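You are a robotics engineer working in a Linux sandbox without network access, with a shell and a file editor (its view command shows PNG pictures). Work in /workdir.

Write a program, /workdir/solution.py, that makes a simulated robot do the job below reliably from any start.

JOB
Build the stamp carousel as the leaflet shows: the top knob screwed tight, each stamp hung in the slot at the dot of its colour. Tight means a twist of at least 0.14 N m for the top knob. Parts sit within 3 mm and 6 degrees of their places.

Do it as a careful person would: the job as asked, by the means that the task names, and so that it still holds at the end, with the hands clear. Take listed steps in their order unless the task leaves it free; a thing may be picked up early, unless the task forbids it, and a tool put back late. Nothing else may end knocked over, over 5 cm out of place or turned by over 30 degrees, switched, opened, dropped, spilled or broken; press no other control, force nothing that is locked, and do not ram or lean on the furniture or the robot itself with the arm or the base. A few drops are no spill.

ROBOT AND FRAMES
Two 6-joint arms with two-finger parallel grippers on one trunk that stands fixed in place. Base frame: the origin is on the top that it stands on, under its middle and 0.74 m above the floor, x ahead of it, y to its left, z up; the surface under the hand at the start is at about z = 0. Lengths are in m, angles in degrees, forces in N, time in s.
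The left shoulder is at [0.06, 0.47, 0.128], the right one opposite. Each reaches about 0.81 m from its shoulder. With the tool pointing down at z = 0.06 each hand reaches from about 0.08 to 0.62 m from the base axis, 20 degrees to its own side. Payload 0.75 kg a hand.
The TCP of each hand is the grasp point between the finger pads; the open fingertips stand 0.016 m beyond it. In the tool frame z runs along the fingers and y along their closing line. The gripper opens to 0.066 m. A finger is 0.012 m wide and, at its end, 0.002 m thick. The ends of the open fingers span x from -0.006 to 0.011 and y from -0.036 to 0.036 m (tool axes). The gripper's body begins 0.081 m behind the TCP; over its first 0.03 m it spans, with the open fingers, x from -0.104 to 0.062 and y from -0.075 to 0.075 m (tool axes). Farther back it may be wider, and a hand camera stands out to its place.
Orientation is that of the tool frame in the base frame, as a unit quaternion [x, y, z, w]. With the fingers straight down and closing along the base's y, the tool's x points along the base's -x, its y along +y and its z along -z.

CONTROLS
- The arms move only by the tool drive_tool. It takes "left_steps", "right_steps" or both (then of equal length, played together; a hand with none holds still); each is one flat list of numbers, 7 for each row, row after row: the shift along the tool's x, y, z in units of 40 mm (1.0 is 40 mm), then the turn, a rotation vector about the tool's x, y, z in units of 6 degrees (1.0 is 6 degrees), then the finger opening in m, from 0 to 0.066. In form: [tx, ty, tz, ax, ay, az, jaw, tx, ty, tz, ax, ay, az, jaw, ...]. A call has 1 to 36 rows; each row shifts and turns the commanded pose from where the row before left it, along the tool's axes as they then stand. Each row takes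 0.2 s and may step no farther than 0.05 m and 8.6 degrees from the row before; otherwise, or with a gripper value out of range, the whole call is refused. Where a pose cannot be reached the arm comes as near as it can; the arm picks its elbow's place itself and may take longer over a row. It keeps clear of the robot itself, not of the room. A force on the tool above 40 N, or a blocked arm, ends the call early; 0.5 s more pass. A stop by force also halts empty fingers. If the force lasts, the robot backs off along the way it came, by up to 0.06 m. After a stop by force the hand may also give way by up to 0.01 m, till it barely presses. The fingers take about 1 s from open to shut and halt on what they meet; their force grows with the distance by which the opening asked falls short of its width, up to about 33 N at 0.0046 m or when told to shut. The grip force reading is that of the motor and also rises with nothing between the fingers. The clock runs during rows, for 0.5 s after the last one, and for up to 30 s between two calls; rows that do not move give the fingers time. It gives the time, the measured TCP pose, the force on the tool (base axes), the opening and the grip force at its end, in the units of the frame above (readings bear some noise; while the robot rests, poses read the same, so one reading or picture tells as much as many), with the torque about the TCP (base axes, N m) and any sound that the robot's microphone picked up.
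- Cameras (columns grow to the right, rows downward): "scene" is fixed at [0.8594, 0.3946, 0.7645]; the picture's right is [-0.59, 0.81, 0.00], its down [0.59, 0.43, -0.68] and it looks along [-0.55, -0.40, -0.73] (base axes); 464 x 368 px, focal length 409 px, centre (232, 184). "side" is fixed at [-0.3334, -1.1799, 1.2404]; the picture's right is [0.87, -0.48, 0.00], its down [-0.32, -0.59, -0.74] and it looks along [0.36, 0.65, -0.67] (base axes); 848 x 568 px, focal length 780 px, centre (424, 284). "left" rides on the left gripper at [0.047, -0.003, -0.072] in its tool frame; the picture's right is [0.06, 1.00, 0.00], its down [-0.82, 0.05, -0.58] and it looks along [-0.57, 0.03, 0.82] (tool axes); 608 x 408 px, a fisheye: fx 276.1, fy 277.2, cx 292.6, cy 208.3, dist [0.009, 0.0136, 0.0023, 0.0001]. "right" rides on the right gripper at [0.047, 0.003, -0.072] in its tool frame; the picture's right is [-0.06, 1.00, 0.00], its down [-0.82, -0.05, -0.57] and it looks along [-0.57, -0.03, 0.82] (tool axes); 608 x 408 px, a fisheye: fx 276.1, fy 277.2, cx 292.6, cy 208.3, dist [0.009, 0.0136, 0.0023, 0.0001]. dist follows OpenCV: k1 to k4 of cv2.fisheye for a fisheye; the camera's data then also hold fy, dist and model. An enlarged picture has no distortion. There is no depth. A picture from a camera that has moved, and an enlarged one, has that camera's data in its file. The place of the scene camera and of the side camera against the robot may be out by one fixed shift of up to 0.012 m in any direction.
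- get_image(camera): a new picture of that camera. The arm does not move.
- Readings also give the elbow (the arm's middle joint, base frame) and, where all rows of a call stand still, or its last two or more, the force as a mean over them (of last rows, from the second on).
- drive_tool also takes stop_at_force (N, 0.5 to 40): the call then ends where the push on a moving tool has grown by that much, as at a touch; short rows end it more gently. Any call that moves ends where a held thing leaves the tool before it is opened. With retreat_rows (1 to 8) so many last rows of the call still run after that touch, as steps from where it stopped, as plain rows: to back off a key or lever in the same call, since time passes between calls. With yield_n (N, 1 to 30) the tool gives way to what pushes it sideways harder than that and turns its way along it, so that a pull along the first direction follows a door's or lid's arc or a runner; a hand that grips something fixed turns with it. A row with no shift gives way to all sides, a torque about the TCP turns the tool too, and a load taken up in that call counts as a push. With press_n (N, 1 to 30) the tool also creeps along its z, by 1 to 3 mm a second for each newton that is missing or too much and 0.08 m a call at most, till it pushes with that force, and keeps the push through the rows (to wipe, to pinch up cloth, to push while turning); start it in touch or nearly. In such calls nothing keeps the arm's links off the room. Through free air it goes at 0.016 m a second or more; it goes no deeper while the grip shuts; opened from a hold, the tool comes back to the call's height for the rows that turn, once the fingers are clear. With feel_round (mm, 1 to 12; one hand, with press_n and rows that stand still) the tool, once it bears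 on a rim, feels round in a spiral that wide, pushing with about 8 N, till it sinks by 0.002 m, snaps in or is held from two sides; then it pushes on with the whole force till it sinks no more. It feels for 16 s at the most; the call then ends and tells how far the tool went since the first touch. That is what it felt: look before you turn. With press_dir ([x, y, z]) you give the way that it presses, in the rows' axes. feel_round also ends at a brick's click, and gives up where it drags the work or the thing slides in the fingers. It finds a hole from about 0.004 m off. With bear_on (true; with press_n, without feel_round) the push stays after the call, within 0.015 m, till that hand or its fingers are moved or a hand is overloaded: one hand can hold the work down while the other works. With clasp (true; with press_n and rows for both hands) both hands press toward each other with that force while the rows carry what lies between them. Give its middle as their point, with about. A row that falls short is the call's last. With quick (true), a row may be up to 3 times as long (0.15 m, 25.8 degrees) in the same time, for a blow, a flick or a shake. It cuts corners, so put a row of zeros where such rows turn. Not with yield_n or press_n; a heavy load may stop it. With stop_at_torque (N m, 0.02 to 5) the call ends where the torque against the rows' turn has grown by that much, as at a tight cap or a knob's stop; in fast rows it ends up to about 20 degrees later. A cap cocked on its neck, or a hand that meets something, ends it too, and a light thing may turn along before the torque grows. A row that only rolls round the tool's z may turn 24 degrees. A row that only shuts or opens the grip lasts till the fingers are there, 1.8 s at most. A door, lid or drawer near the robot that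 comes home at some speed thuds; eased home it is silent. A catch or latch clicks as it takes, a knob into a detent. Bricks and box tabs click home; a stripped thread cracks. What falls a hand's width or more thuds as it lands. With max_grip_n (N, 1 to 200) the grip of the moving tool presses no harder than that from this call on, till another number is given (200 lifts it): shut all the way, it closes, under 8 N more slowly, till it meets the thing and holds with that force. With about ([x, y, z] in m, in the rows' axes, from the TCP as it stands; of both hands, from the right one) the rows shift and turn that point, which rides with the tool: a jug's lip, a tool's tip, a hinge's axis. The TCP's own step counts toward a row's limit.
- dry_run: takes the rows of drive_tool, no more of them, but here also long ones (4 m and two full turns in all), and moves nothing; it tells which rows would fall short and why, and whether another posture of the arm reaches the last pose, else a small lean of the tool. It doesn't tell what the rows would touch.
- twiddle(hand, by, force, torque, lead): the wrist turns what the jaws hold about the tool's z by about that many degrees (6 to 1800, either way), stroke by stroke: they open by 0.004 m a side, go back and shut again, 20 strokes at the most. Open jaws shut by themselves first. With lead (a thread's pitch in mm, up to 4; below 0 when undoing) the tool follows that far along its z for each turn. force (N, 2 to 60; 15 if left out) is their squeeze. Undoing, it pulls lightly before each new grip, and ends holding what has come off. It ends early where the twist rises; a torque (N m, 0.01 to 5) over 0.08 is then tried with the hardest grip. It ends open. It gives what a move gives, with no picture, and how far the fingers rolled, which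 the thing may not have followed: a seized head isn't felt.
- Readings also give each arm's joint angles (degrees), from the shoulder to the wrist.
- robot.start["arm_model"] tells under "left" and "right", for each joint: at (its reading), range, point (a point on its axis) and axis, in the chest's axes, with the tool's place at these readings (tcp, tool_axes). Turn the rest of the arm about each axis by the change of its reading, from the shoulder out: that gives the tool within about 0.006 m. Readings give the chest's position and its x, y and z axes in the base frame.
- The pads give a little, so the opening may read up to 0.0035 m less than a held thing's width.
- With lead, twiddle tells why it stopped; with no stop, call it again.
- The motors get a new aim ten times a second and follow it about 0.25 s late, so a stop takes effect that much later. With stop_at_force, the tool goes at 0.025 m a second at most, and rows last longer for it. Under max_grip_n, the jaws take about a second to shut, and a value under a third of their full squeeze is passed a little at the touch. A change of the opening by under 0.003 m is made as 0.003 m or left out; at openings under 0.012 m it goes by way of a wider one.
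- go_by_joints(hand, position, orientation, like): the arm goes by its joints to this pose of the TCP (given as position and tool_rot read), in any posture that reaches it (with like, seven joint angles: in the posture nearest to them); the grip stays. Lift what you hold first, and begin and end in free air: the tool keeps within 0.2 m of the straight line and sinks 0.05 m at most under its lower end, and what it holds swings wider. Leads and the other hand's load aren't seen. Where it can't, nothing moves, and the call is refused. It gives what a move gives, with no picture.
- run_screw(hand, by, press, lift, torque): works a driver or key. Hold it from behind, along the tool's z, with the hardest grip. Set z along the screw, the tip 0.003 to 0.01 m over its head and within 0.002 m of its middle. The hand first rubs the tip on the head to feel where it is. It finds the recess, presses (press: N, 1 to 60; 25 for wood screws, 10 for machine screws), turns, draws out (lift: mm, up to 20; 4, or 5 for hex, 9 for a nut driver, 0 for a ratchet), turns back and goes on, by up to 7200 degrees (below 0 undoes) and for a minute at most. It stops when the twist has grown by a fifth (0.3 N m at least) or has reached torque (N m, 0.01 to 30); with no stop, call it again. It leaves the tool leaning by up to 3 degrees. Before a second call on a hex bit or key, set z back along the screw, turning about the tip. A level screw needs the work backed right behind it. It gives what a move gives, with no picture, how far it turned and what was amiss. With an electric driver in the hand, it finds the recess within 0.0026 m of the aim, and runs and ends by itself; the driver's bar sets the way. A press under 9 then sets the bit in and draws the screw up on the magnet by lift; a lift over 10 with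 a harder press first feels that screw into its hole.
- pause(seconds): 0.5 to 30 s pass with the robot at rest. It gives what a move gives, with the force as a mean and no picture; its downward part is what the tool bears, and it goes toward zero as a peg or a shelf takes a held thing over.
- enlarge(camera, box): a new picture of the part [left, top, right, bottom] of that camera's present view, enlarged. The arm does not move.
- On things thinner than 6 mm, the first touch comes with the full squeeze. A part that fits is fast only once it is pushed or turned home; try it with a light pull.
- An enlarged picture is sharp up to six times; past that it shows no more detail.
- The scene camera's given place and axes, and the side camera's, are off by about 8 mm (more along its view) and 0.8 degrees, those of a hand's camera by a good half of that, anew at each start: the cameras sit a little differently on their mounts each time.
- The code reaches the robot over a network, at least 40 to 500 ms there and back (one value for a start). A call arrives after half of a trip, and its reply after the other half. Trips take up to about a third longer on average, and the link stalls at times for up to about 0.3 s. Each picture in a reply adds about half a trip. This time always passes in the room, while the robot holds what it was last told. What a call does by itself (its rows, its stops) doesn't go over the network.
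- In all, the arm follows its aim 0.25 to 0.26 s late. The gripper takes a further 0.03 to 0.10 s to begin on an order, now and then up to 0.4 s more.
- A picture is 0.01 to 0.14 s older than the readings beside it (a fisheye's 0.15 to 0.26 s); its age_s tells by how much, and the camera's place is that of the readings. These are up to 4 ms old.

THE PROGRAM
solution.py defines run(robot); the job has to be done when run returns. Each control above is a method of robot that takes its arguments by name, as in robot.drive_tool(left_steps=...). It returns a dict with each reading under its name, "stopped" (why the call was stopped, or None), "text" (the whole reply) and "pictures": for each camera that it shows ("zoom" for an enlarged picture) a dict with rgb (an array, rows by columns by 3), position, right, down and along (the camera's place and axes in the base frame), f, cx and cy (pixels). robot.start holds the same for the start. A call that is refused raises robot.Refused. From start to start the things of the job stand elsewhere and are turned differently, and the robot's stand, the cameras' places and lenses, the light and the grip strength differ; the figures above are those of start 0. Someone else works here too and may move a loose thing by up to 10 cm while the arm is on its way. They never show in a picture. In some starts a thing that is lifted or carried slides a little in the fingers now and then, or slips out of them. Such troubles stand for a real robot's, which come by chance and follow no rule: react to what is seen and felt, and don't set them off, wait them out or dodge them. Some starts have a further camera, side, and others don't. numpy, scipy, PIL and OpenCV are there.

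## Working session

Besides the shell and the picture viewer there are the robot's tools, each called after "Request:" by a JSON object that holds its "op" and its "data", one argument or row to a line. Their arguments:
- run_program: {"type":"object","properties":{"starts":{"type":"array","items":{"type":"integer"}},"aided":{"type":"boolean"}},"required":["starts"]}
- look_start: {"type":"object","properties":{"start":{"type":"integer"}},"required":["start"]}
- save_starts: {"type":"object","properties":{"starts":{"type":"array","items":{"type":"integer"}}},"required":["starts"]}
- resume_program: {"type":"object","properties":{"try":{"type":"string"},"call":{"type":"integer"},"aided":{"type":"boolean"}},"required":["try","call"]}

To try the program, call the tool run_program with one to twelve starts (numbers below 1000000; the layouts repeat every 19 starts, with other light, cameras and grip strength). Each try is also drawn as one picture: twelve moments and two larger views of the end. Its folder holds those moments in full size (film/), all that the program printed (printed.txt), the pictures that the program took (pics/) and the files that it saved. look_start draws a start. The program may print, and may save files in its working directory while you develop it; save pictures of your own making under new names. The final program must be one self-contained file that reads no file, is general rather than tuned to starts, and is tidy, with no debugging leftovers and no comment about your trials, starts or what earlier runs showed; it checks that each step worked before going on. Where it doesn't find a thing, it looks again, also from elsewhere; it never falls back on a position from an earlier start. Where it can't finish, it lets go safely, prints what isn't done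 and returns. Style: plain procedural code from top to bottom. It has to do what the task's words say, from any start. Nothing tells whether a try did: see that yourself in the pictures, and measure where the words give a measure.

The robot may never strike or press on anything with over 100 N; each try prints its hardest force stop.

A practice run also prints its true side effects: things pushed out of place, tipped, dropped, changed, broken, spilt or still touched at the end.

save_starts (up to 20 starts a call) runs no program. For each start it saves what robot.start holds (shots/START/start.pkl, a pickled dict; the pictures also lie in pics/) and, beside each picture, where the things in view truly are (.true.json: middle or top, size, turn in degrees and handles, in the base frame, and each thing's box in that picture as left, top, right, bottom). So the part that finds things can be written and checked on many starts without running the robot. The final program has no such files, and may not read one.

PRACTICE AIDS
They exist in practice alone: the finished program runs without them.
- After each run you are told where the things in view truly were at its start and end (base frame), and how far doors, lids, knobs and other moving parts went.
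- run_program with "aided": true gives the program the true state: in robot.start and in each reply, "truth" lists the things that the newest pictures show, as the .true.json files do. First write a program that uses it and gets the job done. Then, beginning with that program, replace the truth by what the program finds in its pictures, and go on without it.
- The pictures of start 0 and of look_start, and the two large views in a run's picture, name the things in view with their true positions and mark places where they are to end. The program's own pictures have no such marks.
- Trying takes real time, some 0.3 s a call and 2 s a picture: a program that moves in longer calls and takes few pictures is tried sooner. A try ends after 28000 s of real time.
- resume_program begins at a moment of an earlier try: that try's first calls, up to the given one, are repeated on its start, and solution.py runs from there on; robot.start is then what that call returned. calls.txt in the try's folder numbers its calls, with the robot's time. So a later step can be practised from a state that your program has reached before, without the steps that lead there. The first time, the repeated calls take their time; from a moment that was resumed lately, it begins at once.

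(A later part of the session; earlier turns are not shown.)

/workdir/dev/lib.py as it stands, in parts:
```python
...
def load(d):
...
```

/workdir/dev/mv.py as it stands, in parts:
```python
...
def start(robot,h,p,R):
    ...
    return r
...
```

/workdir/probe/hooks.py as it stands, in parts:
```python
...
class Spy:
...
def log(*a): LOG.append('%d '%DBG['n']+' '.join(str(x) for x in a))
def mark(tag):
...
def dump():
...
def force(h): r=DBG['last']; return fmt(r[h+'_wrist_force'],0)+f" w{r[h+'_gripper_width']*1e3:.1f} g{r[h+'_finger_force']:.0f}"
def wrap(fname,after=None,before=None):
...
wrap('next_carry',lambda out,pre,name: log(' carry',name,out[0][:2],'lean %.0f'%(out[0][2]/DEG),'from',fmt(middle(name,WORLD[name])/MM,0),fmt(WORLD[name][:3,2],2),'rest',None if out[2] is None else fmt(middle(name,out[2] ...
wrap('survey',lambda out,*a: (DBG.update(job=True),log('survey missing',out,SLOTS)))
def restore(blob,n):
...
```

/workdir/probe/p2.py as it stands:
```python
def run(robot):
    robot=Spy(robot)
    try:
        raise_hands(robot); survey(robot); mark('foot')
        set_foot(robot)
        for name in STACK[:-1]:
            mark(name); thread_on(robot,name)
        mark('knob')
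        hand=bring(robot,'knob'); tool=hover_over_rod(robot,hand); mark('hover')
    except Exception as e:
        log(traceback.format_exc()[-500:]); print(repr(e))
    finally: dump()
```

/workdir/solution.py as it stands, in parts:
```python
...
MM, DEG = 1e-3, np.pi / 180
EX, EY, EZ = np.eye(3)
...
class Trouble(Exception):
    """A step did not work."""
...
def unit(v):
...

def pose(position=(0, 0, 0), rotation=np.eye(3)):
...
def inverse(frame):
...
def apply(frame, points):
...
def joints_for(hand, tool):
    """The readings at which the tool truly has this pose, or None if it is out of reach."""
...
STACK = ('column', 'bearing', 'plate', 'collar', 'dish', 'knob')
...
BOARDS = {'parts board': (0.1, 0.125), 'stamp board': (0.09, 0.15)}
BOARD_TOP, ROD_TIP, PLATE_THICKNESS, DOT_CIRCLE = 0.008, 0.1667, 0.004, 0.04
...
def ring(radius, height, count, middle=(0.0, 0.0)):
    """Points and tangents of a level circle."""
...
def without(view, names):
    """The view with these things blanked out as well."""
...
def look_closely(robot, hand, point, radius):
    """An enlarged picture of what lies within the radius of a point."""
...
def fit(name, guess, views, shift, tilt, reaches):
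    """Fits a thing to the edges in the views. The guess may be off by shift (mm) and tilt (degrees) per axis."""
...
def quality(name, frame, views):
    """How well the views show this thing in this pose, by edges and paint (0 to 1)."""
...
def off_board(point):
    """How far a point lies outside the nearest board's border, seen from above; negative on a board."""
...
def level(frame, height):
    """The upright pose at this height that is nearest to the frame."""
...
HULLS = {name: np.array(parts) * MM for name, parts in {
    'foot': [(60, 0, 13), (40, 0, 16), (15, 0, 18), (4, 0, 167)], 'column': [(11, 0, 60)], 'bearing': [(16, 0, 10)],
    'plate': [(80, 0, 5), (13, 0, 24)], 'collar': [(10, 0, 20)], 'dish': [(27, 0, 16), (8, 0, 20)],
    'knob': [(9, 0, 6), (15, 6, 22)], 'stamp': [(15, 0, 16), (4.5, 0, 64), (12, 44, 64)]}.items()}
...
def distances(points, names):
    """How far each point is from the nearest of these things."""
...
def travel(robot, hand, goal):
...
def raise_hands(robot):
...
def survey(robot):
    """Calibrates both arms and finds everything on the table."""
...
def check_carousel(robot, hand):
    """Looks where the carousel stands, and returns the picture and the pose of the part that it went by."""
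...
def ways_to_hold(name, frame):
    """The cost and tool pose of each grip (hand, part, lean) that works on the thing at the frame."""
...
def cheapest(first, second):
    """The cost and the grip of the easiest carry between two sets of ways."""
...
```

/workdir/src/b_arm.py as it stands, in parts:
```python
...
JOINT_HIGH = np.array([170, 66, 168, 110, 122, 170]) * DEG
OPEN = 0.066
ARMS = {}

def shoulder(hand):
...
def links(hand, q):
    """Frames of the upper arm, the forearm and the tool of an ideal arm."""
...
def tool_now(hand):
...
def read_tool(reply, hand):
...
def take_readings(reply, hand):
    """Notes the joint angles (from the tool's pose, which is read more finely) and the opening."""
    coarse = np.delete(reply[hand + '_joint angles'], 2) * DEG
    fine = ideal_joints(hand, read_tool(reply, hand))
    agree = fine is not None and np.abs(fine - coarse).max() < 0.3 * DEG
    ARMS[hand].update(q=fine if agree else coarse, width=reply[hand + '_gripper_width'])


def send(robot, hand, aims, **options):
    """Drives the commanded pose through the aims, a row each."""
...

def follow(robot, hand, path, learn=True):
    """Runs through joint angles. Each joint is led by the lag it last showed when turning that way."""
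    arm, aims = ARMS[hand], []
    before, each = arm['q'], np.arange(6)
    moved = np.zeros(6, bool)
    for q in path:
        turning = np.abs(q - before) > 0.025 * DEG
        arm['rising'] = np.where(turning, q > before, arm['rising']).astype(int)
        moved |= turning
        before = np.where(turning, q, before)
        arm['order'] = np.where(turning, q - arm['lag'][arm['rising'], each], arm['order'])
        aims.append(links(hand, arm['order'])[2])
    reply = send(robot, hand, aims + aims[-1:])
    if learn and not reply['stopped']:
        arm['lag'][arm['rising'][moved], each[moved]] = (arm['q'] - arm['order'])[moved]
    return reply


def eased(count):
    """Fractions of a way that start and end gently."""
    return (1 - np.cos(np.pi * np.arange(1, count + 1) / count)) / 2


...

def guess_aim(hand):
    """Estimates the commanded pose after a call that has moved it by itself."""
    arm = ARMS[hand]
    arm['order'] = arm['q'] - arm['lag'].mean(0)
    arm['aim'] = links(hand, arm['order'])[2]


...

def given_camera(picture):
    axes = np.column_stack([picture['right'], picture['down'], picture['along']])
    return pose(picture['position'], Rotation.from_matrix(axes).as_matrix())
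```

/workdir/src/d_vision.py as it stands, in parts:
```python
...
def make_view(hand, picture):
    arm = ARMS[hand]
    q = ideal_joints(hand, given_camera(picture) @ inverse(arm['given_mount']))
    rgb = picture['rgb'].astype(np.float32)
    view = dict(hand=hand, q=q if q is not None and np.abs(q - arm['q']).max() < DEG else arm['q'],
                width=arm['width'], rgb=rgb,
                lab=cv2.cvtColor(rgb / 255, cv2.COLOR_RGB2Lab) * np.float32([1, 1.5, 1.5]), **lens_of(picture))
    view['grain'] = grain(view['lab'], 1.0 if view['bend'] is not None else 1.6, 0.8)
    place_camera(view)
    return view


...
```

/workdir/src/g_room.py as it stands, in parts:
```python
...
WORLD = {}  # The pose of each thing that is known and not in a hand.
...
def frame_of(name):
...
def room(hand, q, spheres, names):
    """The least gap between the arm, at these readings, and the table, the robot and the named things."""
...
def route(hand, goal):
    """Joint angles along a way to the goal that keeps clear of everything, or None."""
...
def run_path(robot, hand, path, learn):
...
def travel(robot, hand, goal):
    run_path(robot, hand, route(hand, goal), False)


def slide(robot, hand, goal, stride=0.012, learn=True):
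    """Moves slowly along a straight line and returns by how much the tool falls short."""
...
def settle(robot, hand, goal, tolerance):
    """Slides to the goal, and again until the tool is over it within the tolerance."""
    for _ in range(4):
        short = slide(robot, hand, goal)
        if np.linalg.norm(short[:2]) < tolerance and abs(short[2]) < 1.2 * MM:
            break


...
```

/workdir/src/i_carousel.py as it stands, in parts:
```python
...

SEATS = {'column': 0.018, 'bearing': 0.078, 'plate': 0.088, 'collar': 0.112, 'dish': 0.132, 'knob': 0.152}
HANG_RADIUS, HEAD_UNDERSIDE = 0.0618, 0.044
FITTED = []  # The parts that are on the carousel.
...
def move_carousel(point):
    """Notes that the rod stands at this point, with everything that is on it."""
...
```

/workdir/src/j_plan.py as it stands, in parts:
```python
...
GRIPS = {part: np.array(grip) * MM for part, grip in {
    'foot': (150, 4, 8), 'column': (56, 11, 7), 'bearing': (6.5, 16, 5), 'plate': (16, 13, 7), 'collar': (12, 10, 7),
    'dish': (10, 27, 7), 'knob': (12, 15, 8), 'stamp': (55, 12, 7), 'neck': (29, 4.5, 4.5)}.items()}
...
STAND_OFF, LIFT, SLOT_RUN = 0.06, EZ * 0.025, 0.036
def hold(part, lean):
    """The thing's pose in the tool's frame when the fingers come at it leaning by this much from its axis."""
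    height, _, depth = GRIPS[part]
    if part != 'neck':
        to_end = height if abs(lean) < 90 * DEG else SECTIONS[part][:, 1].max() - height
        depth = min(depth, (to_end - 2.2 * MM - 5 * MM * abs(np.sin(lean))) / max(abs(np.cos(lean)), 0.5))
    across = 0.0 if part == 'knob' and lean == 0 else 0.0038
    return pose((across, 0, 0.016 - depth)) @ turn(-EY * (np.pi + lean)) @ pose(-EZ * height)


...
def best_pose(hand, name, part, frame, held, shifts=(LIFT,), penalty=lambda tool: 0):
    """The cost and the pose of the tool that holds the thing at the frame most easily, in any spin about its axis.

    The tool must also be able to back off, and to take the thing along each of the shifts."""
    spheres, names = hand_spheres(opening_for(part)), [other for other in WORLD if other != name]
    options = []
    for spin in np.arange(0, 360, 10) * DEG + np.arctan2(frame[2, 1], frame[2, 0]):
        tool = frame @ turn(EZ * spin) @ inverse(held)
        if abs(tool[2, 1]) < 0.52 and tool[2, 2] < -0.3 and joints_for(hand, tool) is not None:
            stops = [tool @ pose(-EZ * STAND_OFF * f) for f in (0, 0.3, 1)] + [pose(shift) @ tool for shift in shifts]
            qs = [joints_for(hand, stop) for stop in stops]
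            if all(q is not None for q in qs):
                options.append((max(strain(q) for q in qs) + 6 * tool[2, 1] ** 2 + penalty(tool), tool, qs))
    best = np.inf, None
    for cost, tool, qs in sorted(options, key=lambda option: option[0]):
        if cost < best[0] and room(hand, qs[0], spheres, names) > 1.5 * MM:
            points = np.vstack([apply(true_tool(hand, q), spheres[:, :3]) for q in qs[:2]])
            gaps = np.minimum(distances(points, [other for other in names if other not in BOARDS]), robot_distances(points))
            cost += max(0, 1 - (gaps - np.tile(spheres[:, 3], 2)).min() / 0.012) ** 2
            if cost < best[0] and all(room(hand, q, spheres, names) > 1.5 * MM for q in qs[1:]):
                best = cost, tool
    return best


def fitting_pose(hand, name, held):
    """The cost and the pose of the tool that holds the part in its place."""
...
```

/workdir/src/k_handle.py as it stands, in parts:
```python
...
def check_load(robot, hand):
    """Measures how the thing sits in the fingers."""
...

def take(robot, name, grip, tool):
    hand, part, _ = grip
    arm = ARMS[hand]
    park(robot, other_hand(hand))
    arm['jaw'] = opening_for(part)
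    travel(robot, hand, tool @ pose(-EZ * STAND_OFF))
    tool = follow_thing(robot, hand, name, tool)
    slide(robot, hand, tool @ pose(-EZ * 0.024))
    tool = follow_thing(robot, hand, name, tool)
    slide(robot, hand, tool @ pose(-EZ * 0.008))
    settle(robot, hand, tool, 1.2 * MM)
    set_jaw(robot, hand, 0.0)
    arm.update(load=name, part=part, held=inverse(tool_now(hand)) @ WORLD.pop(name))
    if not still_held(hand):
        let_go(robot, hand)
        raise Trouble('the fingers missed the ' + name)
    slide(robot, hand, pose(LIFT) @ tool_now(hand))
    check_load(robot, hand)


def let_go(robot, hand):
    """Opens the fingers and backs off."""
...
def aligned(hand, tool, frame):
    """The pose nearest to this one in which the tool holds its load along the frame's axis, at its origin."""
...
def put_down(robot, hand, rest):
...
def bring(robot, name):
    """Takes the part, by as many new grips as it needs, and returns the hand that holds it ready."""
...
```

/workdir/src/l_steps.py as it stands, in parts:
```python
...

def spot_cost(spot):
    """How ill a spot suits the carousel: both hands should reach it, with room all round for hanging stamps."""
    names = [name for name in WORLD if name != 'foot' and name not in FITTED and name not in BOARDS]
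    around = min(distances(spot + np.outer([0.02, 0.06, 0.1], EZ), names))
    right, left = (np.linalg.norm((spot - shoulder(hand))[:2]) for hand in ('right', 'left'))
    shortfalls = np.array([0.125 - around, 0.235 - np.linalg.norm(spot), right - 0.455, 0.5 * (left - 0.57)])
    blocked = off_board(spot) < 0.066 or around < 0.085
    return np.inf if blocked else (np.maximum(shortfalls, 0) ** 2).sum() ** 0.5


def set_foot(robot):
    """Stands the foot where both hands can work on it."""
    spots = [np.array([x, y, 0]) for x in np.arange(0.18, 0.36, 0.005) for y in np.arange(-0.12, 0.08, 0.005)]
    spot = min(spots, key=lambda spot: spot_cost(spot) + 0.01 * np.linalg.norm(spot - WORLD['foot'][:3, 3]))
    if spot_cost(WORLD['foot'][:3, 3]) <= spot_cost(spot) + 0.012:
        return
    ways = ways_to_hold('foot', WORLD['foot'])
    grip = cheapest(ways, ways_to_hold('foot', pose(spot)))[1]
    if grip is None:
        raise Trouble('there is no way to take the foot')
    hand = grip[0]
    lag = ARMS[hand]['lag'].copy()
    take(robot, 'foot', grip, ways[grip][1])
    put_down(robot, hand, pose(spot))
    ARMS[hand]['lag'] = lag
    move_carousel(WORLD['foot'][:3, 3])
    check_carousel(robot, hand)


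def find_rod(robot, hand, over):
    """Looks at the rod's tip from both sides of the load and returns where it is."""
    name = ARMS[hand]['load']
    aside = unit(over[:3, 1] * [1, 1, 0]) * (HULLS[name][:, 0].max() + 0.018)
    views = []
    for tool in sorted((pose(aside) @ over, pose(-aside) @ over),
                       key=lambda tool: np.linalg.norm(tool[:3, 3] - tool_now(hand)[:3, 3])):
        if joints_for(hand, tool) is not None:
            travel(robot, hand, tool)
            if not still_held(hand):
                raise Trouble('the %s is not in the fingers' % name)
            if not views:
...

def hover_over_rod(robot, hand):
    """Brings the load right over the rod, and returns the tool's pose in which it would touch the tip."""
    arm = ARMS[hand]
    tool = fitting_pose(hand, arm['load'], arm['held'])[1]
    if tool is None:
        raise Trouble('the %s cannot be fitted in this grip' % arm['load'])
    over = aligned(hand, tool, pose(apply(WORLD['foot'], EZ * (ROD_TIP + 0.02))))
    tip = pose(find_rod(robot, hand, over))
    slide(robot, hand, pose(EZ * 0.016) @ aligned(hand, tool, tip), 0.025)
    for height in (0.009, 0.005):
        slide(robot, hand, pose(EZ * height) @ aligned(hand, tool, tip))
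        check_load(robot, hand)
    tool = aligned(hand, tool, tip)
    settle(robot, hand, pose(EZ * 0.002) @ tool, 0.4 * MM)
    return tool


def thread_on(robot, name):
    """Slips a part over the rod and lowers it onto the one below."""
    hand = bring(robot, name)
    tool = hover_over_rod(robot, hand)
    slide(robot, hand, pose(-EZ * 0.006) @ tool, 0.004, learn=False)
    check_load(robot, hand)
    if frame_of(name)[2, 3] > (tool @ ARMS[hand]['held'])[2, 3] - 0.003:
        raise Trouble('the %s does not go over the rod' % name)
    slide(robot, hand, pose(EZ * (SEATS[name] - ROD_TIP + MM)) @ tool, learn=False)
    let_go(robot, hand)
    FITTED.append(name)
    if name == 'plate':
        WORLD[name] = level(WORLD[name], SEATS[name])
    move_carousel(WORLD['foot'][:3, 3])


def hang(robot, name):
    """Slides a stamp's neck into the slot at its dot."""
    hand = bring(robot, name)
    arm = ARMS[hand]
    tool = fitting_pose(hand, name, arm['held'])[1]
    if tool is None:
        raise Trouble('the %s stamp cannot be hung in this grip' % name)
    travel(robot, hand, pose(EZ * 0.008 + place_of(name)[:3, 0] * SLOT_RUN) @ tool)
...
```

```bash
cd /workdir && cat > /tmp/ed.py <<'E'
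def sub(f,a,b):
    f='/workdir/src/'+f; s=open(f).read(); assert s.count(a)==1,(f,a,s.count(a)); open(f,'w').write(s.replace(a,b))
def cut(f,a,b,new):
    f='/workdir/src/'+f; s=open(f).read(); i=s.index(a); j=s.index(b,i+1) if b else len(s); open(f,'w').write(s[:i]+new+s[j:])
E
cp /tmp/ed.py dev/ed.py; python - <<'E'
from dev.ed import *
cut('b_arm.py','def follow','def eased','''def sag(hand, q):
    """How far the joints give way to gravity."""
    reach = np.linalg.norm((apply(links(hand, q)[2], -0.15 * EZ) - shoulder(hand))[:2])
    return ARMS[hand]['bias'] + np.array([0, 2.05 * reach, 0.45, 0, 0, 0]) * DEG


def follow(robot, hand, path, learn=True, **options):
    """Runs through joint angles, leading each joint by its sag and its friction."""
    arm, aims = ARMS[hand], []
    before = arm['q']
    for q in path:
        turning = np.abs(q - before) > 0.03 * DEG
        arm['order'] = np.where(turning, q - sag(hand, q) + np.sign(q - before) * FRICTION_LAG, arm['order'])
        before = np.where(turning, q, before)
        aims.append(links(hand, arm['order'])[2])
    reply = send(robot, hand, aims + aims[-1:], **options)
    if learn and not reply['stopped']:
        arm['bias'] = arm['bias'] + 0.4 * (arm['q'] - path[-1])
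    return reply


''')
cut('b_arm.py','def guess_aim','def given_camera','''def aim_is_lost(hand):
    """A call that stops early leaves the commanded pose at the measured one."""
    arm = ARMS[hand]
    arm.update(order=arm['q'], aim=links(hand, arm['q'])[2])


def synchronise(robot, hand):
    """Makes the commanded pose a known one, right where the arm is."""
    arm = ARMS[hand]
    arm['order'] = arm['q'] - sag(hand, arm['q'])
    arm['aim'] = links(hand, arm['order'])[2]
    take_readings(robot.go_by_joints(
        hand=hand, position=arm['aim'][:3, 3].tolist(),
        orientation=Rotation.from_matrix(arm['aim'][:3, :3]).as_quat().tolist(),
        like=np.insert(arm['order'] / DEG, 2, 0.0).tolist()), hand)


def set_up_arm(robot, hand):
    tool = read_tool(robot.start, hand)
    mount = inverse(tool) @ given_camera(robot.start['pictures'][hand])
    ARMS[hand] = dict(errors=np.zeros(12), bias=np.zeros(6), given_mount=mount, mount=mount, jaw=OPEN, load=None, aim=tool)
    take_readings(robot.start, hand)


''')
sub('b_arm.py',"OPEN = 0.066\n","FRICTION_LAG = np.array([0.12, 0.6, 0.35, 0.17, 0.28, 0.08]) * DEG\nOPEN = 0.066\n")
sub('b_arm.py','''    agree = fine is not None and np.abs(fine - coarse).max() < 0.3 * DEG
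    ARMS[hand].update(q=fine if agree else coarse, width=reply[hand + '_gripper_width'])''','''    agree = fine is not None and np.abs(fine - coarse).max() < 0.4 * DEG
    ARMS[hand].update(q=0.35 * fine + 0.65 * coarse if agree else coarse, width=reply[hand + '_gripper_width'])''')
sub('b_arm.py','''"""Notes the joint angles (from the tool's pose, which is read more finely) and the opening."""''','''"""Notes the opening and the joint angles, which are read both directly and by way of the tool's pose."""''')
sub('d_vision.py','''    view = dict(hand=hand, q=q if q is not None and np.abs(q - arm['q']).max() < DEG else arm['q'],
                width=arm['width'], rgb=rgb,
''','''    if q is not None and np.abs(q - arm['q']).max() < DEG:
        arm['q'] = q
    view = dict(hand=hand, q=arm['q'], width=arm['width'], rgb=rgb,
''')
sub('g_room.py','guess_aim(hand)','aim_is_lost(hand)')
sub('g_room.py','run_path(robot, hand, route(hand, goal), False)','run_path(robot, hand, route(hand, goal), True)')
sub('g_room.py','abs(short[2]) < 1.2 * MM','abs(short[2]) < 1.5 * MM')
sub('i_carousel.py',"{'column': 0.018, 'bearing': 0.078, 'plate': 0.088, 'collar': 0.112, 'dish': 0.132, 'knob': 0.152}","{'column': 0.02, 'bearing': 0.08, 'plate': 0.09, 'collar': 0.114, 'dish': 0.134, 'knob': 0.154}")
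sub('j_plan.py',"'bearing': (6.5, 16, 5)","'bearing': (6, 16, 5)")
sub('j_plan.py',"to_end - 2.2 * MM","to_end - 0.8 * MM")
sub('j_plan.py',"room(hand, qs[0], spheres, names) > 1.5 * MM","room(hand, qs[0], spheres, names) > 0.3 * MM")
sub('j_plan.py','''            cost += max(0, 1 - (gaps - np.tile(spheres[:, 3], 2)).min() / 0.012) ** 2
            if cost < best[0] and all''','''            gap = (gaps - np.tile(spheres[:, 3], 2)).min()
            cost += max(0, 1 - gap / 0.012) ** 2
            if cost < best[0] and gap > 2 * MM and all''')
sub('k_handle.py',"slide(robot, hand, pose(LIFT) @ tool_now(hand))","slide(robot, hand, pose(LIFT * (1.6 if name == 'foot' else 1)) @ tool_now(hand))")
sub('k_handle.py',"settle(robot, hand, tool, 1.2 * MM)","settle(robot, hand, tool, 1.5 * MM)")
sub('l_steps.py',"lag = ARMS[hand]['lag'].copy()","bias = ARMS[hand]['bias']")
sub('l_steps.py',"ARMS[hand]['lag'] = lag","ARMS[hand]['bias'] = bias")
cut('l_steps.py','def hover_over_rod','def hang','''def hover_over_rod(robot, hand):
    """Brings the load over the rod, and returns the tool's pose there and the rod's tip."""
    arm = ARMS[hand]
    tool = fitting_pose(hand, arm['load'], arm['held'])[1]
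    if tool is None:
        raise Trouble('the %s cannot be fitted in this grip' % arm['load'])
    tip = pose(find_rod(robot, hand, aligned(hand, tool, pose(apply(WORLD['foot'], EZ * (ROD_TIP + 0.02))))))
    slide(robot, hand, pose(EZ * 0.016) @ aligned(hand, tool, tip), 0.025)
    check_load(robot, hand)
    slide(robot, hand, pose(EZ * 0.008) @ aligned(hand, tool, tip))
    return tool, tip


def catch_rod(robot, hand, tool, tip):
    """Lowers the load until its bore takes the rod; where it sits on the tip, it is tried again a little aside."""
    for aside in [np.zeros(3)] * 2 + list(ring(1.2 * MM, 0, 7)[0][[0, 3, 6, 2, 5, 1, 4]]):
        settle(robot, hand, pose(aside + EZ * 0.003) @ aligned(hand, tool, tip), 0.8 * MM)
        slide(robot, hand, pose(aside - EZ * 0.007) @ aligned(hand, tool, tip), 0.004, learn=False)
        check_load(robot, hand)
        if frame_of(ARMS[hand]['load'])[2, 3] < tip[2, 3] - 0.0032:
            return
        slide(robot, hand, pose(aside + EZ * 0.007) @ aligned(hand, tool, tip), learn=False)
    raise Trouble('the %s does not go over the rod' % ARMS[hand]['load'])


def thread_on(robot, name):
    """Slips a part over the rod and lowers it onto the one below."""
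    hand = bring(robot, name)
    tool, tip = hover_over_rod(robot, hand)
    catch_rod(robot, hand, tool, tip)
    slide(robot, hand, pose(EZ * (SEATS[name] - ROD_TIP)) @ aligned(hand, tool, tip), learn=False)
    let_go(robot, hand)
    FITTED.append(name)
    if name == 'plate':
        WORLD[name] = level(WORLD[name], SEATS[name])
    move_carousel(WORLD['foot'][:3, 3])


''')
E
sed -i "s/hand=bring(robot,'knob'); tool=hover_over_rod(robot,hand); mark('hover')/hand=bring(robot,'knob'); DBG['x']=hover_over_rod(robot,hand); WORLD['x']=DBG['x']; mark('hover')/; s/log(traceback.format_exc()\[-500:\])/log(repr(e) if isinstance(e,Trouble) else traceback.format_exc()[-500:])/" probe/p2.py
cat >> probe/hooks.py <<'E'
wrap('set_jaw',lambda out,pre,robot,h,o,**k: log('  jaw %.0f'%(o/MM),force(h)))
E
sed -i "s/log('survey missing',out,SLOTS)/log('survey missing',out,[int(v) for v in SLOTS.values()])/" probe/hooks.py
cat src/*.py probe/hooks.py probe/p2.py > solution.py && python -c "import solution"
```

```text
(no output)
```

Request:
{"op": "run_program", "data": {
  "starts": [22,34,40,43]
}}

```text
start 22: the program ran to its end; ended at 128 s after 48 calls; force stops 1, the hardest at 40 N; side effects: sc foot is still touched; picture: runs/014_start22/film.png
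truly, at the start (base frame, m): carousel foot middle [0.365, 0.01, 0.083], turned -90.0 degrees; chrome column middle [0.418, 0.372, 0.038], turned 144.0 degrees; brass bearing middle [0.352, 0.355, 0.013], turned -93.0 degrees; slotted plate middle [0.353, 0.242, 0.02], turned -93.0 degrees; teal collar middle [0.292, 0.358, 0.018], turned -93.0 degrees; clip dish middle [0.4, -0.388, 0.018], turned -90.0 degrees; round stamp middle [0.4, -0.2, 0.04], turned -90.0 degrees; round stamp middle [0.32, -0.258, 0.04], turned -90.0 degrees; round stamp middle [0.371, -0.312, 0.04], turned -94.0 degrees; round stamp middle [0.32, -0.142, 0.04], turned -90.0 degrees; round stamp middle [0.32, -0.316, 0.04], turned -90.0 degrees; round stamp middle [0.504, -0.27, 0.013], turned 92.0 degrees; round stamp middle [0.32, -0.2, 0.04], turned -90.0 degrees; round stamp middle [0.4, -0.142, 0.04], turned -90.0 degrees; top knob middle [0.339, -0.377, 0.019], turned 44.0 degrees; leaflet middle [0.604, 0.0, 0.133], turned -89.0 degrees
truly, at the end (base frame, m): carousel foot middle [0.337, 0.001, 0.084], turned -90.0 degrees; chrome column middle [0.418, 0.372, 0.038], turned 144.0 degrees; brass bearing middle [0.352, 0.355, 0.013], turned -93.0 degrees; slotted plate middle [0.353, 0.242, 0.02], turned -93.0 degrees; teal collar middle [0.292, 0.358, 0.018], turned -93.0 degrees; clip dish middle [0.4, -0.388, 0.018], turned -90.0 degrees; round stamp middle [0.4, -0.2, 0.04], turned -90.0 degrees; round stamp middle [0.32, -0.258, 0.04], turned -90.0 degrees; round stamp middle [0.371, -0.312, 0.04], turned -94.0 degrees; round stamp middle [0.32, -0.142, 0.04], turned -90.0 degrees; round stamp middle [0.32, -0.316, 0.04], turned -90.0 degrees; round stamp middle [0.504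, -0.27, 0.013], turned 92.0 degrees; round stamp middle [0.32, -0.2, 0.04], turned -90.0 degrees; round stamp middle [0.4, -0.142, 0.04], turned -90.0 degrees; top knob middle [0.339, -0.377, 0.019], turned 44.0 degrees; leaflet middle [0.604, 0.0, 0.133], turned -89.0 degrees
Trouble('the right hand met something on its way')

start 34: the program ran to its end; ended at 283 s after 119 calls; force stops 0; side effects: sc plate is still touched; picture: runs/014_start34/film.png
truly, at the start (base frame, m): carousel foot middle [0.365, 0.01, 0.083], turned -90.0 degrees; chrome column middle [0.41, 0.385, 0.038], turned 35.0 degrees; brass bearing middle [0.334, 0.351, 0.013], turned -93.0 degrees; slotted plate middle [0.333, 0.238, 0.02], turned -93.0 degrees; teal collar middle [0.274, 0.355, 0.018], turned -93.0 degrees; clip dish middle [0.441, -0.352, 0.018], turned -9.0 degrees; round stamp middle [0.4, -0.2, 0.04], turned -90.0 degrees; round stamp middle [0.283, -0.249, 0.04], turned -146.0 degrees; round stamp middle [0.375, -0.316, 0.04], turned 34.0 degrees; round stamp middle [0.32, -0.142, 0.04], turned -90.0 degrees; round stamp middle [0.295, -0.314, 0.04], turned -17.0 degrees; round stamp middle [0.4, -0.258, 0.04], turned -90.0 degrees; round stamp middle [0.32, -0.2, 0.04], turned -90.0 degrees; round stamp middle [0.4, -0.142, 0.04], turned -90.0 degrees; top knob middle [0.33, -0.411, 0.019], turned 134.0 degrees; stamp board middle [0.355, -0.27, 0.004], turned -90.0 degrees
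truly, at the end (base frame, m): carousel foot middle [0.219, -0.045, 0.083], turned -89.0 degrees; chrome column middle [0.219, -0.044, 0.05], turned 2.0 degrees; brass bearing middle [0.219, -0.044, 0.085], turned -111.0 degrees; slotted plate middle [0.312, -0.021, 0.198], turned -126.0 degrees; teal collar middle [0.274, 0.355, 0.018], turned -93.0 degrees; clip dish middle [0.441, -0.352, 0.018], turned -9.0 degrees; round stamp middle [0.4, -0.2, 0.04], turned -90.0 degrees; round stamp middle [0.283, -0.249, 0.04], turned -146.0 degrees; round stamp middle [0.375, -0.316, 0.04], turned 34.0 degrees; round stamp middle [0.32, -0.142, 0.04], turned -90.0 degrees; round stamp middle [0.295, -0.314, 0.04], turned -17.0 degrees; round stamp middle [0.4, -0.258, 0.04], turned -90.0 degrees; round stamp middle [0.32, -0.2, 0.04], turned -90.0 degrees; round stamp middle [0.4, -0.142, 0.04], turned -90.0 degrees; top knob middle [0.33, -0.411, 0.019], turned 134.0 degrees; leaflet middle [0.601, 0.012, 0.133], turned -87.0 degrees
Trouble('the carousel is not where it was')

start 40: the program ran to its end; ended at 132 s after 53 calls; force stops 0; side effects: none; picture: runs/014_start40/film.png
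truly, at the start (base frame, m): carousel foot middle [0.365, 0.01, 0.083], turned -90.0 degrees; chrome column middle [0.452, 0.353, 0.01], turned 99.0 degrees; brass bearing middle [0.374, 0.396, 0.011], turned -66.0 degrees; slotted plate middle [0.343, 0.228, 0.02], turned -82.0 degrees; teal collar middle [0.261, 0.33, 0.018], turned -82.0 degrees; clip dish middle [0.448, -0.399, 0.018], turned -139.0 degrees; round stamp middle [0.4, -0.2, 0.04], turned -90.0 degrees; round stamp middle [0.32, -0.258, 0.04], turned -90.0 degrees; round stamp middle [0.428, -0.316, 0.04], turned 124.0 degrees; round stamp middle [0.32, -0.142, 0.04], turned -90.0 degrees; round stamp middle [0.32, -0.316, 0.04], turned -90.0 degrees; round stamp middle [0.438, -0.25, 0.04], turned 134.0 degrees; round stamp middle [0.32, -0.2, 0.04], turned -90.0 degrees; round stamp middle [0.4, -0.142, 0.04], turned -90.0 degrees; top knob middle [0.325, -0.372, 0.019], turned 60.0 degrees; stamp board middle [0.355, -0.27, 0.004], turned -90.0 degrees
truly, at the end (base frame, m): carousel foot middle [0.221, -0.043, 0.083], turned -110.0 degrees; chrome column middle [0.452, 0.353, 0.01], turned 99.0 degrees; brass bearing middle [0.374, 0.396, 0.011], turned -66.0 degrees; slotted plate middle [0.343, 0.228, 0.02], turned -82.0 degrees; teal collar middle [0.261, 0.33, 0.018], turned -82.0 degrees; clip dish middle [0.448, -0.399, 0.018], turned -139.0 degrees; round stamp middle [0.4, -0.2, 0.04], turned -90.0 degrees; round stamp middle [0.32, -0.258, 0.04], turned -90.0 degrees; round stamp middle [0.428, -0.316, 0.04], turned 124.0 degrees; round stamp middle [0.32, -0.142, 0.04], turned -90.0 degrees; round stamp middle [0.32, -0.316, 0.04], turned -90.0 degrees; round stamp middle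 [0.438, -0.25, 0.04], turned 134.0 degrees; round stamp middle [0.32, -0.2, 0.04], turned -90.0 degrees; round stamp middle [0.4, -0.142, 0.04], turned -90.0 degrees; top knob middle [0.325, -0.372, 0.019], turned 60.0 degrees; stamp board middle [0.355, -0.27, 0.004], turned -90.0 degrees
Trouble('there is no free way for the left hand')

start 43: the program ran to its end; ended at 283 s after 115 calls; force stops 0; side effects: sc plate is still touched; picture: runs/014_start43/film.png
truly, at the start (base frame, m): carousel foot middle [0.365, 0.01, 0.083], turned -90.0 degrees; chrome column middle [0.404, 0.335, 0.038], turned -10.0 degrees; brass bearing middle [0.461, 0.343, 0.011], turned 151.0 degrees; slotted plate middle [0.339, 0.225, 0.02], turned -100.0 degrees; teal collar middle [0.294, 0.348, 0.018], turned -100.0 degrees; clip dish middle [0.4, -0.388, 0.018], turned -90.0 degrees; round stamp middle [0.4, -0.2, 0.04], turned -90.0 degrees; round stamp middle [0.32, -0.258, 0.04], turned -90.0 degrees; round stamp middle [0.338, -0.306, 0.04], turned -107.0 degrees; round stamp middle [0.32, -0.142, 0.04], turned -90.0 degrees; round stamp middle [0.27, -0.31, 0.04], turned -146.0 degrees; round stamp middle [0.433, -0.269, 0.04], turned 69.0 degrees; round stamp middle [0.32, -0.2, 0.04], turned -90.0 degrees; round stamp middle [0.4, -0.142, 0.04], turned -90.0 degrees; top knob middle [0.32, -0.388, 0.019], turned 0.0 degrees; stamp board middle [0.355, -0.27, 0.004], turned -90.0 degrees
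truly, at the end (base frame, m): carousel foot middle [0.228, -0.041, 0.083], turned -87.0 degrees; chrome column middle [0.227, -0.041, 0.05], turned -39.0 degrees; brass bearing middle [0.227, -0.04, 0.085], turned 87.0 degrees; slotted plate middle [0.323, -0.016, 0.199], turned -135.0 degrees; teal collar middle [0.294, 0.348, 0.018], turned -100.0 degrees; clip dish middle [0.4, -0.388, 0.018], turned -90.0 degrees; round stamp middle [0.4, -0.2, 0.04], turned -90.0 degrees; round stamp middle [0.32, -0.258, 0.04], turned -90.0 degrees; round stamp middle [0.338, -0.306, 0.04], turned -107.0 degrees; round stamp middle [0.32, -0.142, 0.04], turned -90.0 degrees; round stamp middle [0.27, -0.31, 0.04], turned -146.0 degrees; round stamp middle [0.433, -0.269, 0.04], turned 69.0 degrees; round stamp middle [0.32, -0.2, 0.04], turned -90.0 degrees; round stamp middle [0.4, -0.142, 0.04], turned -90.0 degrees; top knob middle [0.32, -0.388, 0.019], turned 0.0 degrees; leaflet middle [0.583, -0.043, 0.133], turned -88.0 degrees
Trouble('the carousel is not where it was')
```

```bash
cd /workdir && tail -n 6 runs/014_start22/log.txt | cut -c1-200; echo; grep -v refine runs/014_start34/log.txt | sed -n '6,200p' | cut -c1-110; echo; tail -n 3 runs/014_start40/log.txt| cut -c1-200; echo; grep -E "=====|load|carousel|rod|jaw|carry" runs/014_start43/log.txt | cut -c1-130
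```

```text
44   slide r [370 11 159] short [0.1 -0.3 0.8][-0.1 0.0 0.1] [-0 0 2] w24.0 g0
45   jaw 0 [0 0 4] w8.0 g21
46   slide r [371 11 198] short [2.0 2.6 17.4][2.0 -1.5 -0.1] [-12 -18 -20] w8.0 g21
47   load foot [-6.1 -0.6 1.8][0.1 -2.4 -0.0] sup 0.78
48 STOPPED drive_tool stopped in row 4 (right hand): the force on the tool passed its limit at 40 N (the readings are from after the stop); the commanded pose is now the measured one
48 Trouble('the right hand met something on its way')

45   jaw 0 [-6 7 -1] w7.8 g33
46   slide l [361 9 196] short [0.1 -3.3 15.7][-2.3 -1.0 -0.2] [-9 14 -17] w7.8 g33
47   load foot [-1.9 -0.1 1.2][-0.0 -0.6 0.0] sup 0.91
49   load foot [-5.3 0.9 1.4][-0.4 -2.2 0.1] sup 0.83
50   slide l [226 -47 162] short [8.5 1.4 4.7][-0.5 -0.4 0.7] [4 -15 -9] w7.5 g33
51   slide l [226 -47 157] short [8.8 1.3 -0.4][-0.1 -0.3 0.9] [3 -16 -3] w7.5 g33
52   jaw 24 [2 -8 -2] w23.7 g1
53   slide l [220 -34 227] short [0.9 -1.1 -12.0][1.4 0.5 0.1] [0 -3 -3] w23.7 g0
54   carousel [-1.1 0.3 -0.6] tilt [0.1 0.1]  sup 0.75
54 ===== column t=154
54  carry column ('left', 'column') lean -28 from [404 385 38] [-0.00 0.00 1.00] rest None
57   slide l [395 394 95] short [0.2 -0.4 0.8][0.1 -0.1 -0.1] [-0 -1 3] w37.5 g0
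59   slide l [400 388 81] short [-0.4 0.2 0.8][0.1 -0.0 -0.1] [1 1 5] w37.5 g0
60   slide l [403 386 74] short [0.3 -0.0 1.0][0.2 -0.2 0.1] [-3 1 2] w37.5 g0
61   jaw 0 [-2 -0 2] w19.2 g33
62   slide l [403 386 98] short [0.2 -0.6 1.3][-0.4 -0.1 -0.0] [1 -0 -6] w19.2 g33
63   load column [0.5 -0.1 0.2][-0.2 0.1 0.1] sup 0.88
65   carousel [0.3 0.1 0.0] tilt [0.2 0.2]  sup 0.75
68   rod [215.1 -45.8 166.0] moved [0.8 -0.1 -0.7] sup 0.83
69   slide l [215 -45 247] short [0.3 0.9 3.4][-0.0 -0.4 -0.0] [3 -14 4] w19.2 g33
70   load column [-0.0 -0.1 0.0][0.1 -0.0 -0.0] sup 0.89
71   slide l [215 -45 239] short [-0.5 0.2 3.0][-0.1 -0.0 -0.2] [4 -12 4] w19.2 g32
72   slide l [215 -45 234] short [-0.0 0.2 0.3][-0.2 -0.0 0.1] [4 -12 4] w19.2 g33
73   slide l [215 -45 224] short [0.0 0.3 1.0][0.1 0.0 0.1] [4 -11 2] w19.2 g33
74   load column [0.1 0.0 -0.0][-0.0 0.1 0.0] sup 0.89
75   slide l [215 -45 85] short [0.4 -0.0 -3.7][0.2 0.3 0.3] [-1 1 5] w19.2 g33
76   jaw 38 [2 -2 3] w38.1 g0
77   slide l [205 -18 139] short [0.5 -1.5 0.7][0.0 -0.2 0.1] [2 -10 -1] w38.1 g0
77 ===== bearing t=201
77  carry bearing ('left', 'bearing') lean -15 from [327 351 14] [0.00 -0.00 1.00] rest None
80   slide l [324 355 50] short [-1.3 0.9 0.7][0.1 0.2 -0.0] [-1 0 1] w48.0 g0
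82   slide l [327 352 34] short [-1.3 -0.0 -1.3][0.1 0.1 0.2] [1 1 5] w48.0 g0
83   slide l [328 351 27] short [-0.6 0.4 -0.0][0.2 0.0 -0.2] [1 -0 4] w48.0 g0
84   jaw 0 [2 0 4] w28.2 g33
85   slide l [328 349 51] short [0.7 -0.5 -0.2][-0.2 0.1 0.2] [2 -1 -7] w28.2 g33
86   load bearing [-0.4 -0.3 0.1][0.2 -0.3 -0.1] sup 0.93
88   carousel [-0.6 -0.3 -0.7] tilt [0.1 0.1]  sup 0.87
91   rod [214.9 -45.6 166.3] moved [-0.1 0.2 -0.4] sup 0.84
92   slide l [215 -47 201] short [0.0 0.3 2.5][-0.1 -0.2 -0.2] [3 -13 2] w28.2 g32
93   load bearing [0.0 0.0 -0.1][-0.0 -0.0 0.0] sup 0.85
94   slide l [215 -47 193] short [-1.2 -0.5 1.2][-0.2 0.2 -0.0] [5 -15 3] w28.2 g33
95   slide l [215 -47 188] short [0.6 0.5 -1.8][-0.0 -0.1 -0.1] [4 -15 2] w28.2 g33
96   slide l [215 -47 188] short [0.6 0.4 0.9][0.1 -0.1 -0.1] [5 -15 2] w28.2 g33
97   slide l [215 -47 178] short [0.6 0.2 -7.4][0.8 0.1 -0.0] [2 -10 6] w28.2 g33
98   load bearing [0.0 -0.0 -0.0][0.0 0.0 -0.0] sup 0.88
99   slide l [215 -47 192] short [-0.0 -1.5 -2.3][0.3 0.3 -0.0] [-4 12 -6] w28.2 g33
100   slide l [215 -47 188] short [0.4 -1.1 -1.5][0.2 0.1 0.0] [-2 8 -3] w28.2 g33
101   slide l [215 -47 188] short [0.6 -1.5 -2.9][0.1 0.1 0.0] [-2 8 -3] w28.2 g33
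102   slide l [215 -47 188] short [0.7 0.6 -3.6][0.6 0.0 -0.0] [-1 6 -1] w28.2 g33
103   slide l [215 -47 188] short [-0.0 -0.5 -0.8][-0.3 0.0 -0.0] [-4 11 -5] w28.2 g33
104   slide l [215 -47 178] short [0.1 0.3 1.1][-0.1 0.0 -0.0] [3 -10 4] w28.2 g33
105   load bearing [0.0 0.0 -0.0][-0.0 0.1 0.0] sup 0.91
106   slide l [215 -47 98] short [-0.1 1.7 -1.2][0.3 0.1 -0.1] [-1 2 2] w28.2 g33
107   jaw 48 [-0 3 2] w48.0 g0
108   slide l [211 -34 156] short [-0.0 -0.1 4.1][-0.5 0.0 0.1] [-0 -2 -4] w48.0 g0
108 ===== plate t=257
108  carry plate ('left', 'plate') lean -15 from [327 238 22] [-0.00 0.00 1.00] rest None
111   slide l [324 242 59] short [-1.2 0.8 -1.3][0.0 0.1 0.3] [1 -0 4] w42.0 g0
113   slide l [327 239 43] short [-0.8 0.3 -0.8][0.0 0.1 0.1] [-0 0 4] w42.0 g0
114   slide l [328 237 35] short [-0.5 0.2 -0.6][0.2 0.1 -0.3] [1 0 3] w42.0 g0
115   jaw 0 [-0 1 5] w24.0 g33
116   slide l [328 237 59] short [0.9 -1.4 1.9][-0.4 -0.2 0.1] [1 0 -7] w24.0 g33
117   load plate [0.0 -0.4 0.1][-0.1 -0.0 -0.2] sup 0.80
119 Trouble('the carousel is not where it was')

53 ===== column t=132
53  carry column ('left', 'column') lean -42 from [449 358 18] [0.97 0.15 0.19] rest None
53 Trouble('there is no free way for the left hand')

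38 ===== foot t=96
45   jaw 0 [-6 7 -0] w7.8 g25
47   load foot [-4.4 -0.6 1.2][0.1 -1.6 -0.0] sup 0.83
49   load foot [-4.4 -0.7 1.1][0.3 -2.0 -0.1] sup 0.82
52   jaw 24 [5 -13 1] w23.8 g0
54   carousel [0.7 0.1 -0.4] tilt [-0.1 0.2]  sup 0.72
54 ===== column t=155
54  carry column ('left', 'column') lean -28 from [404 332 38] [0.00 -0.00 1.00] rest None
61   jaw 0 [-2 1 2] w19.9 g24
63   load column [0.0 -0.8 0.3][0.0 -0.1 -0.0] sup 0.89
65   carousel [0.1 0.4 0.1] tilt [-0.0 0.2]  sup 0.78
68   rod [226.0 -42.5 165.9] moved [-0.1 0.2 -0.8] sup 0.79
70   load column [0.1 -0.1 -0.1][0.1 0.0 -0.1] sup 0.86
74   load column [-0.0 -0.0 -0.0][0.0 -0.0 -0.0] sup 0.84
76   jaw 38 [-2 5 0] w37.4 g0
77 ===== bearing t=204
77  carry bearing ('left', 'bearing') lean -15 from [461 340 12] [0.46 -0.09 0.89] rest None
85   jaw 0 [5 -0 8] w29.6 g25
87   load bearing [-0.5 0.7 0.1][0.3 -0.3 -0.1] sup 0.91
89   carousel [0.1 -0.1 -0.3] tilt [-0.0 0.1]  sup 0.89
92   rod [226.0 -42.3 166.4] moved [-0.0 0.3 -0.3] sup 0.77
94   load bearing [0.0 0.0 -0.1][-0.0 -0.0 0.0] sup 0.80
101   load bearing [-0.0 0.0 0.0][0.0 -0.1 -0.0] sup 0.90
103   jaw 48 [-1 2 1] w47.6 g0
104 ===== plate t=258
104  carry plate ('left', 'plate') lean -15 from [338 223 22] [-0.00 0.00 1.00] rest None
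111   jaw 0 [0 -0 6] w24.2 g25
113   load plate [-0.1 0.0 0.5][0.0 0.2 -0.0] sup 0.77
115 Trouble('the carousel is not where it was')
```

```bash
cd /workdir && python - <<'E'
from dev.ed import *
cut('l_steps.py','def spot_cost','def hover_over_rod','''def spot_cost(spot):
    """How ill a spot suits the carousel: both hands should reach it, with room all round for hanging stamps."""
    names = [name for name in WORLD if name != 'foot' and name not in FITTED and name not in BOARDS]
    way = np.linspace(WORLD['foot'][:3, 3], spot, 12)
    gaps = np.minimum(distances(way + EZ * 0.01, names) - 0.01, [off_board(point) for point in way])
    around = min(distances(spot + np.outer([0.02, 0.06, 0.1], EZ), names))
    right, left = (np.linalg.norm((spot - shoulder(hand))[:2]) for hand in ('right', 'left'))
    shortfalls = np.array([0.125 - around, 0.235 - np.linalg.norm(spot), right - 0.455, 0.5 * (left - 0.57)])
    return np.inf if gaps.min() < min(gaps[0], 0.07) else np.linalg.norm(np.maximum(shortfalls, 0))


def set_foot(robot):
    """Slides the foot, with most of its weight taken, to where both hands can work on it."""
    spots = [np.array([x, y, 0]) for x in np.arange(0.18, 0.36, 0.005) for y in np.arange(-0.12, 0.08, 0.005)]
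    spot = min(spots, key=lambda spot: spot_cost(spot) + 0.01 * np.linalg.norm(spot - WORLD['foot'][:3, 3]))
    if spot_cost(WORLD['foot'][:3, 3]) <= spot_cost(spot) + 0.012:
        return
    ways = ways_to_hold('foot', WORLD['foot'])
    grip = cheapest(ways, ways_to_hold('foot', pose(spot)))[1]
    if grip is None:
        raise Trouble('there is no way to take the foot')
    hand = grip[0]
    grasp(robot, 'foot', grip, ways[grip][1])
    start = tool_now(hand)
    end = pose(spot - frame_of('foot')[:3, 3]) @ start
    for tool in (pose(EZ * 0.016) @ start, pose(EZ * 0.016) @ end, end):
        slide(robot, hand, tool, 0.008, learn=False)
    let_go(robot, hand)
    move_carousel(WORLD['foot'][:3, 3])
    check_carousel(robot, hand)


def find_rod(robot, hand, over):
    """Looks at the rod's tip from both sides of the load and returns where it is."""
    name = ARMS[hand]['load']
    aside = unit(over[:3, 1] * [1, 1, 0]) * (HULLS[name][:, 0].max() + 0.018)
    views = []
    for tool in sorted((pose(aside) @ over, pose(-aside) @ over),
                       key=lambda tool: np.linalg.norm(tool[:3, 3] - tool_now(hand)[:3, 3])):
        if joints_for(hand, tool) is not None:
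            travel(robot, hand, tool)
            views.append(without(look_closely(robot, hand, apply(WORLD['foot'], EZ * 0.16), 0.018), [name]))
    frame = fit('tip', WORLD['foot'], views, (3, 3, 1), 0.01, (3, 2, 1.2, 0.7, 0.4, 0.3))
    if quality('tip', frame, views) < 0.5:
        raise Trouble('the rod cannot be seen')
    move_carousel(frame[:3, 3])
    return apply(frame, EZ * ROD_TIP)


''')
sub('l_steps.py','''        WORLD[name] = level(WORLD[name], SEATS[name])
    move_carousel(WORLD['foot'][:3, 3])
''','''        WORLD[name] = level(WORLD[name], SEATS[name])
    move_carousel(WORLD['foot'][:3, 3])
    check_carousel(robot, hand)
''')
sub('k_handle.py','def take(robot, name, grip, tool):','def grasp(robot, name, grip, tool):')
sub('k_handle.py','''    slide(robot, hand, pose(LIFT * (1.6 if name == 'foot' else 1)) @ tool_now(hand))
    check_load(robot, hand)
''','')
sub('k_handle.py','''        take(robot, name, grip, tool)
        if rest is None:
            return grip[0]
        put_down(robot, grip[0], rest)
''','''        hand = grip[0]
        grasp(robot, name, grip, tool)
        slide(robot, hand, pose(LIFT) @ tool_now(hand))
        check_load(robot, hand)
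        if rest is None:
            return hand
        put_down(robot, hand, rest)
''')
E
cat > mk.py <<'E'
"""mk.py probe [run_dir call]: builds solution.py from src + hooks + probe, with the saved state for a resume"""
import sys,glob,pickle,base64
s=''.join(open(f).read() for f in sorted(glob.glob('src/*.py')))+open('probe/hooks.py').read()
blob=None
if len(sys.argv)>2:
    st=pickle.load(open(f'runs/{sys.argv[2]}/states.pkl','rb')); print(list(st)); n=int(sys.argv[3]); blob=(base64.b64encode(pickle.dumps(st[n])).decode(),n)
s+=f'RESUME={blob!r}\n'+open(f'probe/{sys.argv[1]}.py').read()
open('solution.py','w').write(s); compile(s,'solution.py','exec')
E
cat > probe/p2.py <<'E'
def run(robot):
    robot=Spy(robot)
    try:
        if RESUME: restore(*RESUME)
        else: raise_hands(robot); survey(robot); mark('foot'); set_foot(robot)
        for name in STACK[:-1]:
            if name not in FITTED: mark(name); thread_on(robot,name)
        mark('knob')
        hand=bring(robot,'knob'); ARMS[hand]['x']=hover_over_rod(robot,hand); mark('hover')
    except Exception as e:
        log(repr(e) if isinstance(e,Trouble) else traceback.format_exc()[-500:]); print(repr(e))
    finally: dump()
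E
python mk.py p2 014_start34 108; sed -n '107,110p' runs/014_start34/calls.txt
```

```text
[38, 54, 77, 108]
107 255.3 s drive_tool
108 257.4 s drive_tool
109 264.5 s drive_tool
110 264.9 s get_image
```

Request:
{"op": "resume_program", "data": {
  "try": "014_start34",
  "call": 108
}}

```text
start 34: the program ran to its end; ended at 282 s after 10 calls; force stops 0; side effects: sc plate is still touched; picture: runs/015_start34/film.png
truly, at the start (base frame, m): carousel foot middle [0.365, 0.01, 0.083], turned -90.0 degrees; chrome column middle [0.41, 0.385, 0.038], turned 35.0 degrees; brass bearing middle [0.334, 0.351, 0.013], turned -93.0 degrees; slotted plate middle [0.333, 0.238, 0.02], turned -93.0 degrees; teal collar middle [0.274, 0.355, 0.018], turned -93.0 degrees; clip dish middle [0.441, -0.352, 0.018], turned -9.0 degrees; round stamp middle [0.4, -0.2, 0.04], turned -90.0 degrees; round stamp middle [0.283, -0.249, 0.04], turned -146.0 degrees; round stamp middle [0.375, -0.316, 0.04], turned 34.0 degrees; round stamp middle [0.32, -0.142, 0.04], turned -90.0 degrees; round stamp middle [0.295, -0.314, 0.04], turned -17.0 degrees; round stamp middle [0.4, -0.258, 0.04], turned -90.0 degrees; round stamp middle [0.32, -0.2, 0.04], turned -90.0 degrees; round stamp middle [0.4, -0.142, 0.04], turned -90.0 degrees; top knob middle [0.33, -0.411, 0.019], turned 134.0 degrees; stamp board middle [0.355, -0.27, 0.004], turned -90.0 degrees
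truly, at the end (base frame, m): carousel foot middle [0.219, -0.045, 0.083], turned -89.0 degrees; chrome column middle [0.219, -0.044, 0.05], turned 2.0 degrees; brass bearing middle [0.219, -0.044, 0.085], turned -111.0 degrees; slotted plate middle [0.315, -0.021, 0.198], turned -125.0 degrees; teal collar middle [0.274, 0.354, 0.018], turned -93.0 degrees; clip dish middle [0.441, -0.352, 0.018], turned -9.0 degrees; round stamp middle [0.4, -0.2, 0.04], turned -90.0 degrees; round stamp middle [0.283, -0.249, 0.04], turned -146.0 degrees; round stamp middle [0.375, -0.316, 0.04], turned 34.0 degrees; round stamp middle [0.32, -0.142, 0.04], turned -90.0 degrees; round stamp middle [0.295, -0.314, 0.04], turned -17.0 degrees; round stamp middle [0.4, -0.258, 0.04], turned -90.0 degrees; round stamp middle [0.32, -0.2, 0.04], turned -90.0 degrees; round stamp middle [0.4, -0.142, 0.04], turned -90.0 degrees; top knob middle [0.33, -0.411, 0.019], turned 134.0 degrees; leaflet middle [0.601, 0.012, 0.133], turned -87.0 degrees
KeyError('left')
```

```bash
cd /workdir && tail -n 12 runs/015_start34/log.txt | cut -c1-150
```

```text
117   load plate [0.4 -0.6 -0.1][-0.1 -0.1 -0.2] sup 0.79
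118 ^^^^^^^^^^^^^^^^^^^^^^^^^^^^^^^^^^^^^^^
  File "solution.py", line 1585, in f
    out=orig(*a,**k)
  File "solution.py", line 1484, in find_rod
    views.append(without(look_closely(robot, hand, apply(WORLD['foot'], EZ * 0.16), 0.018), [name]))
                         ~~~~~~~~~~~~^^^^^^^^^^^^^^^^^^^^^^^^^^^^^^^^^^^^^^^^^^^^^^^^^^^^^
  File "solution.py", line 463, in look_closely
    lens = lens_of(robot.start['pictures'][hand])
                   ~~~~~~~~~~~~~~~~~~~~~~~^^^^^^
KeyError: 'left'
```

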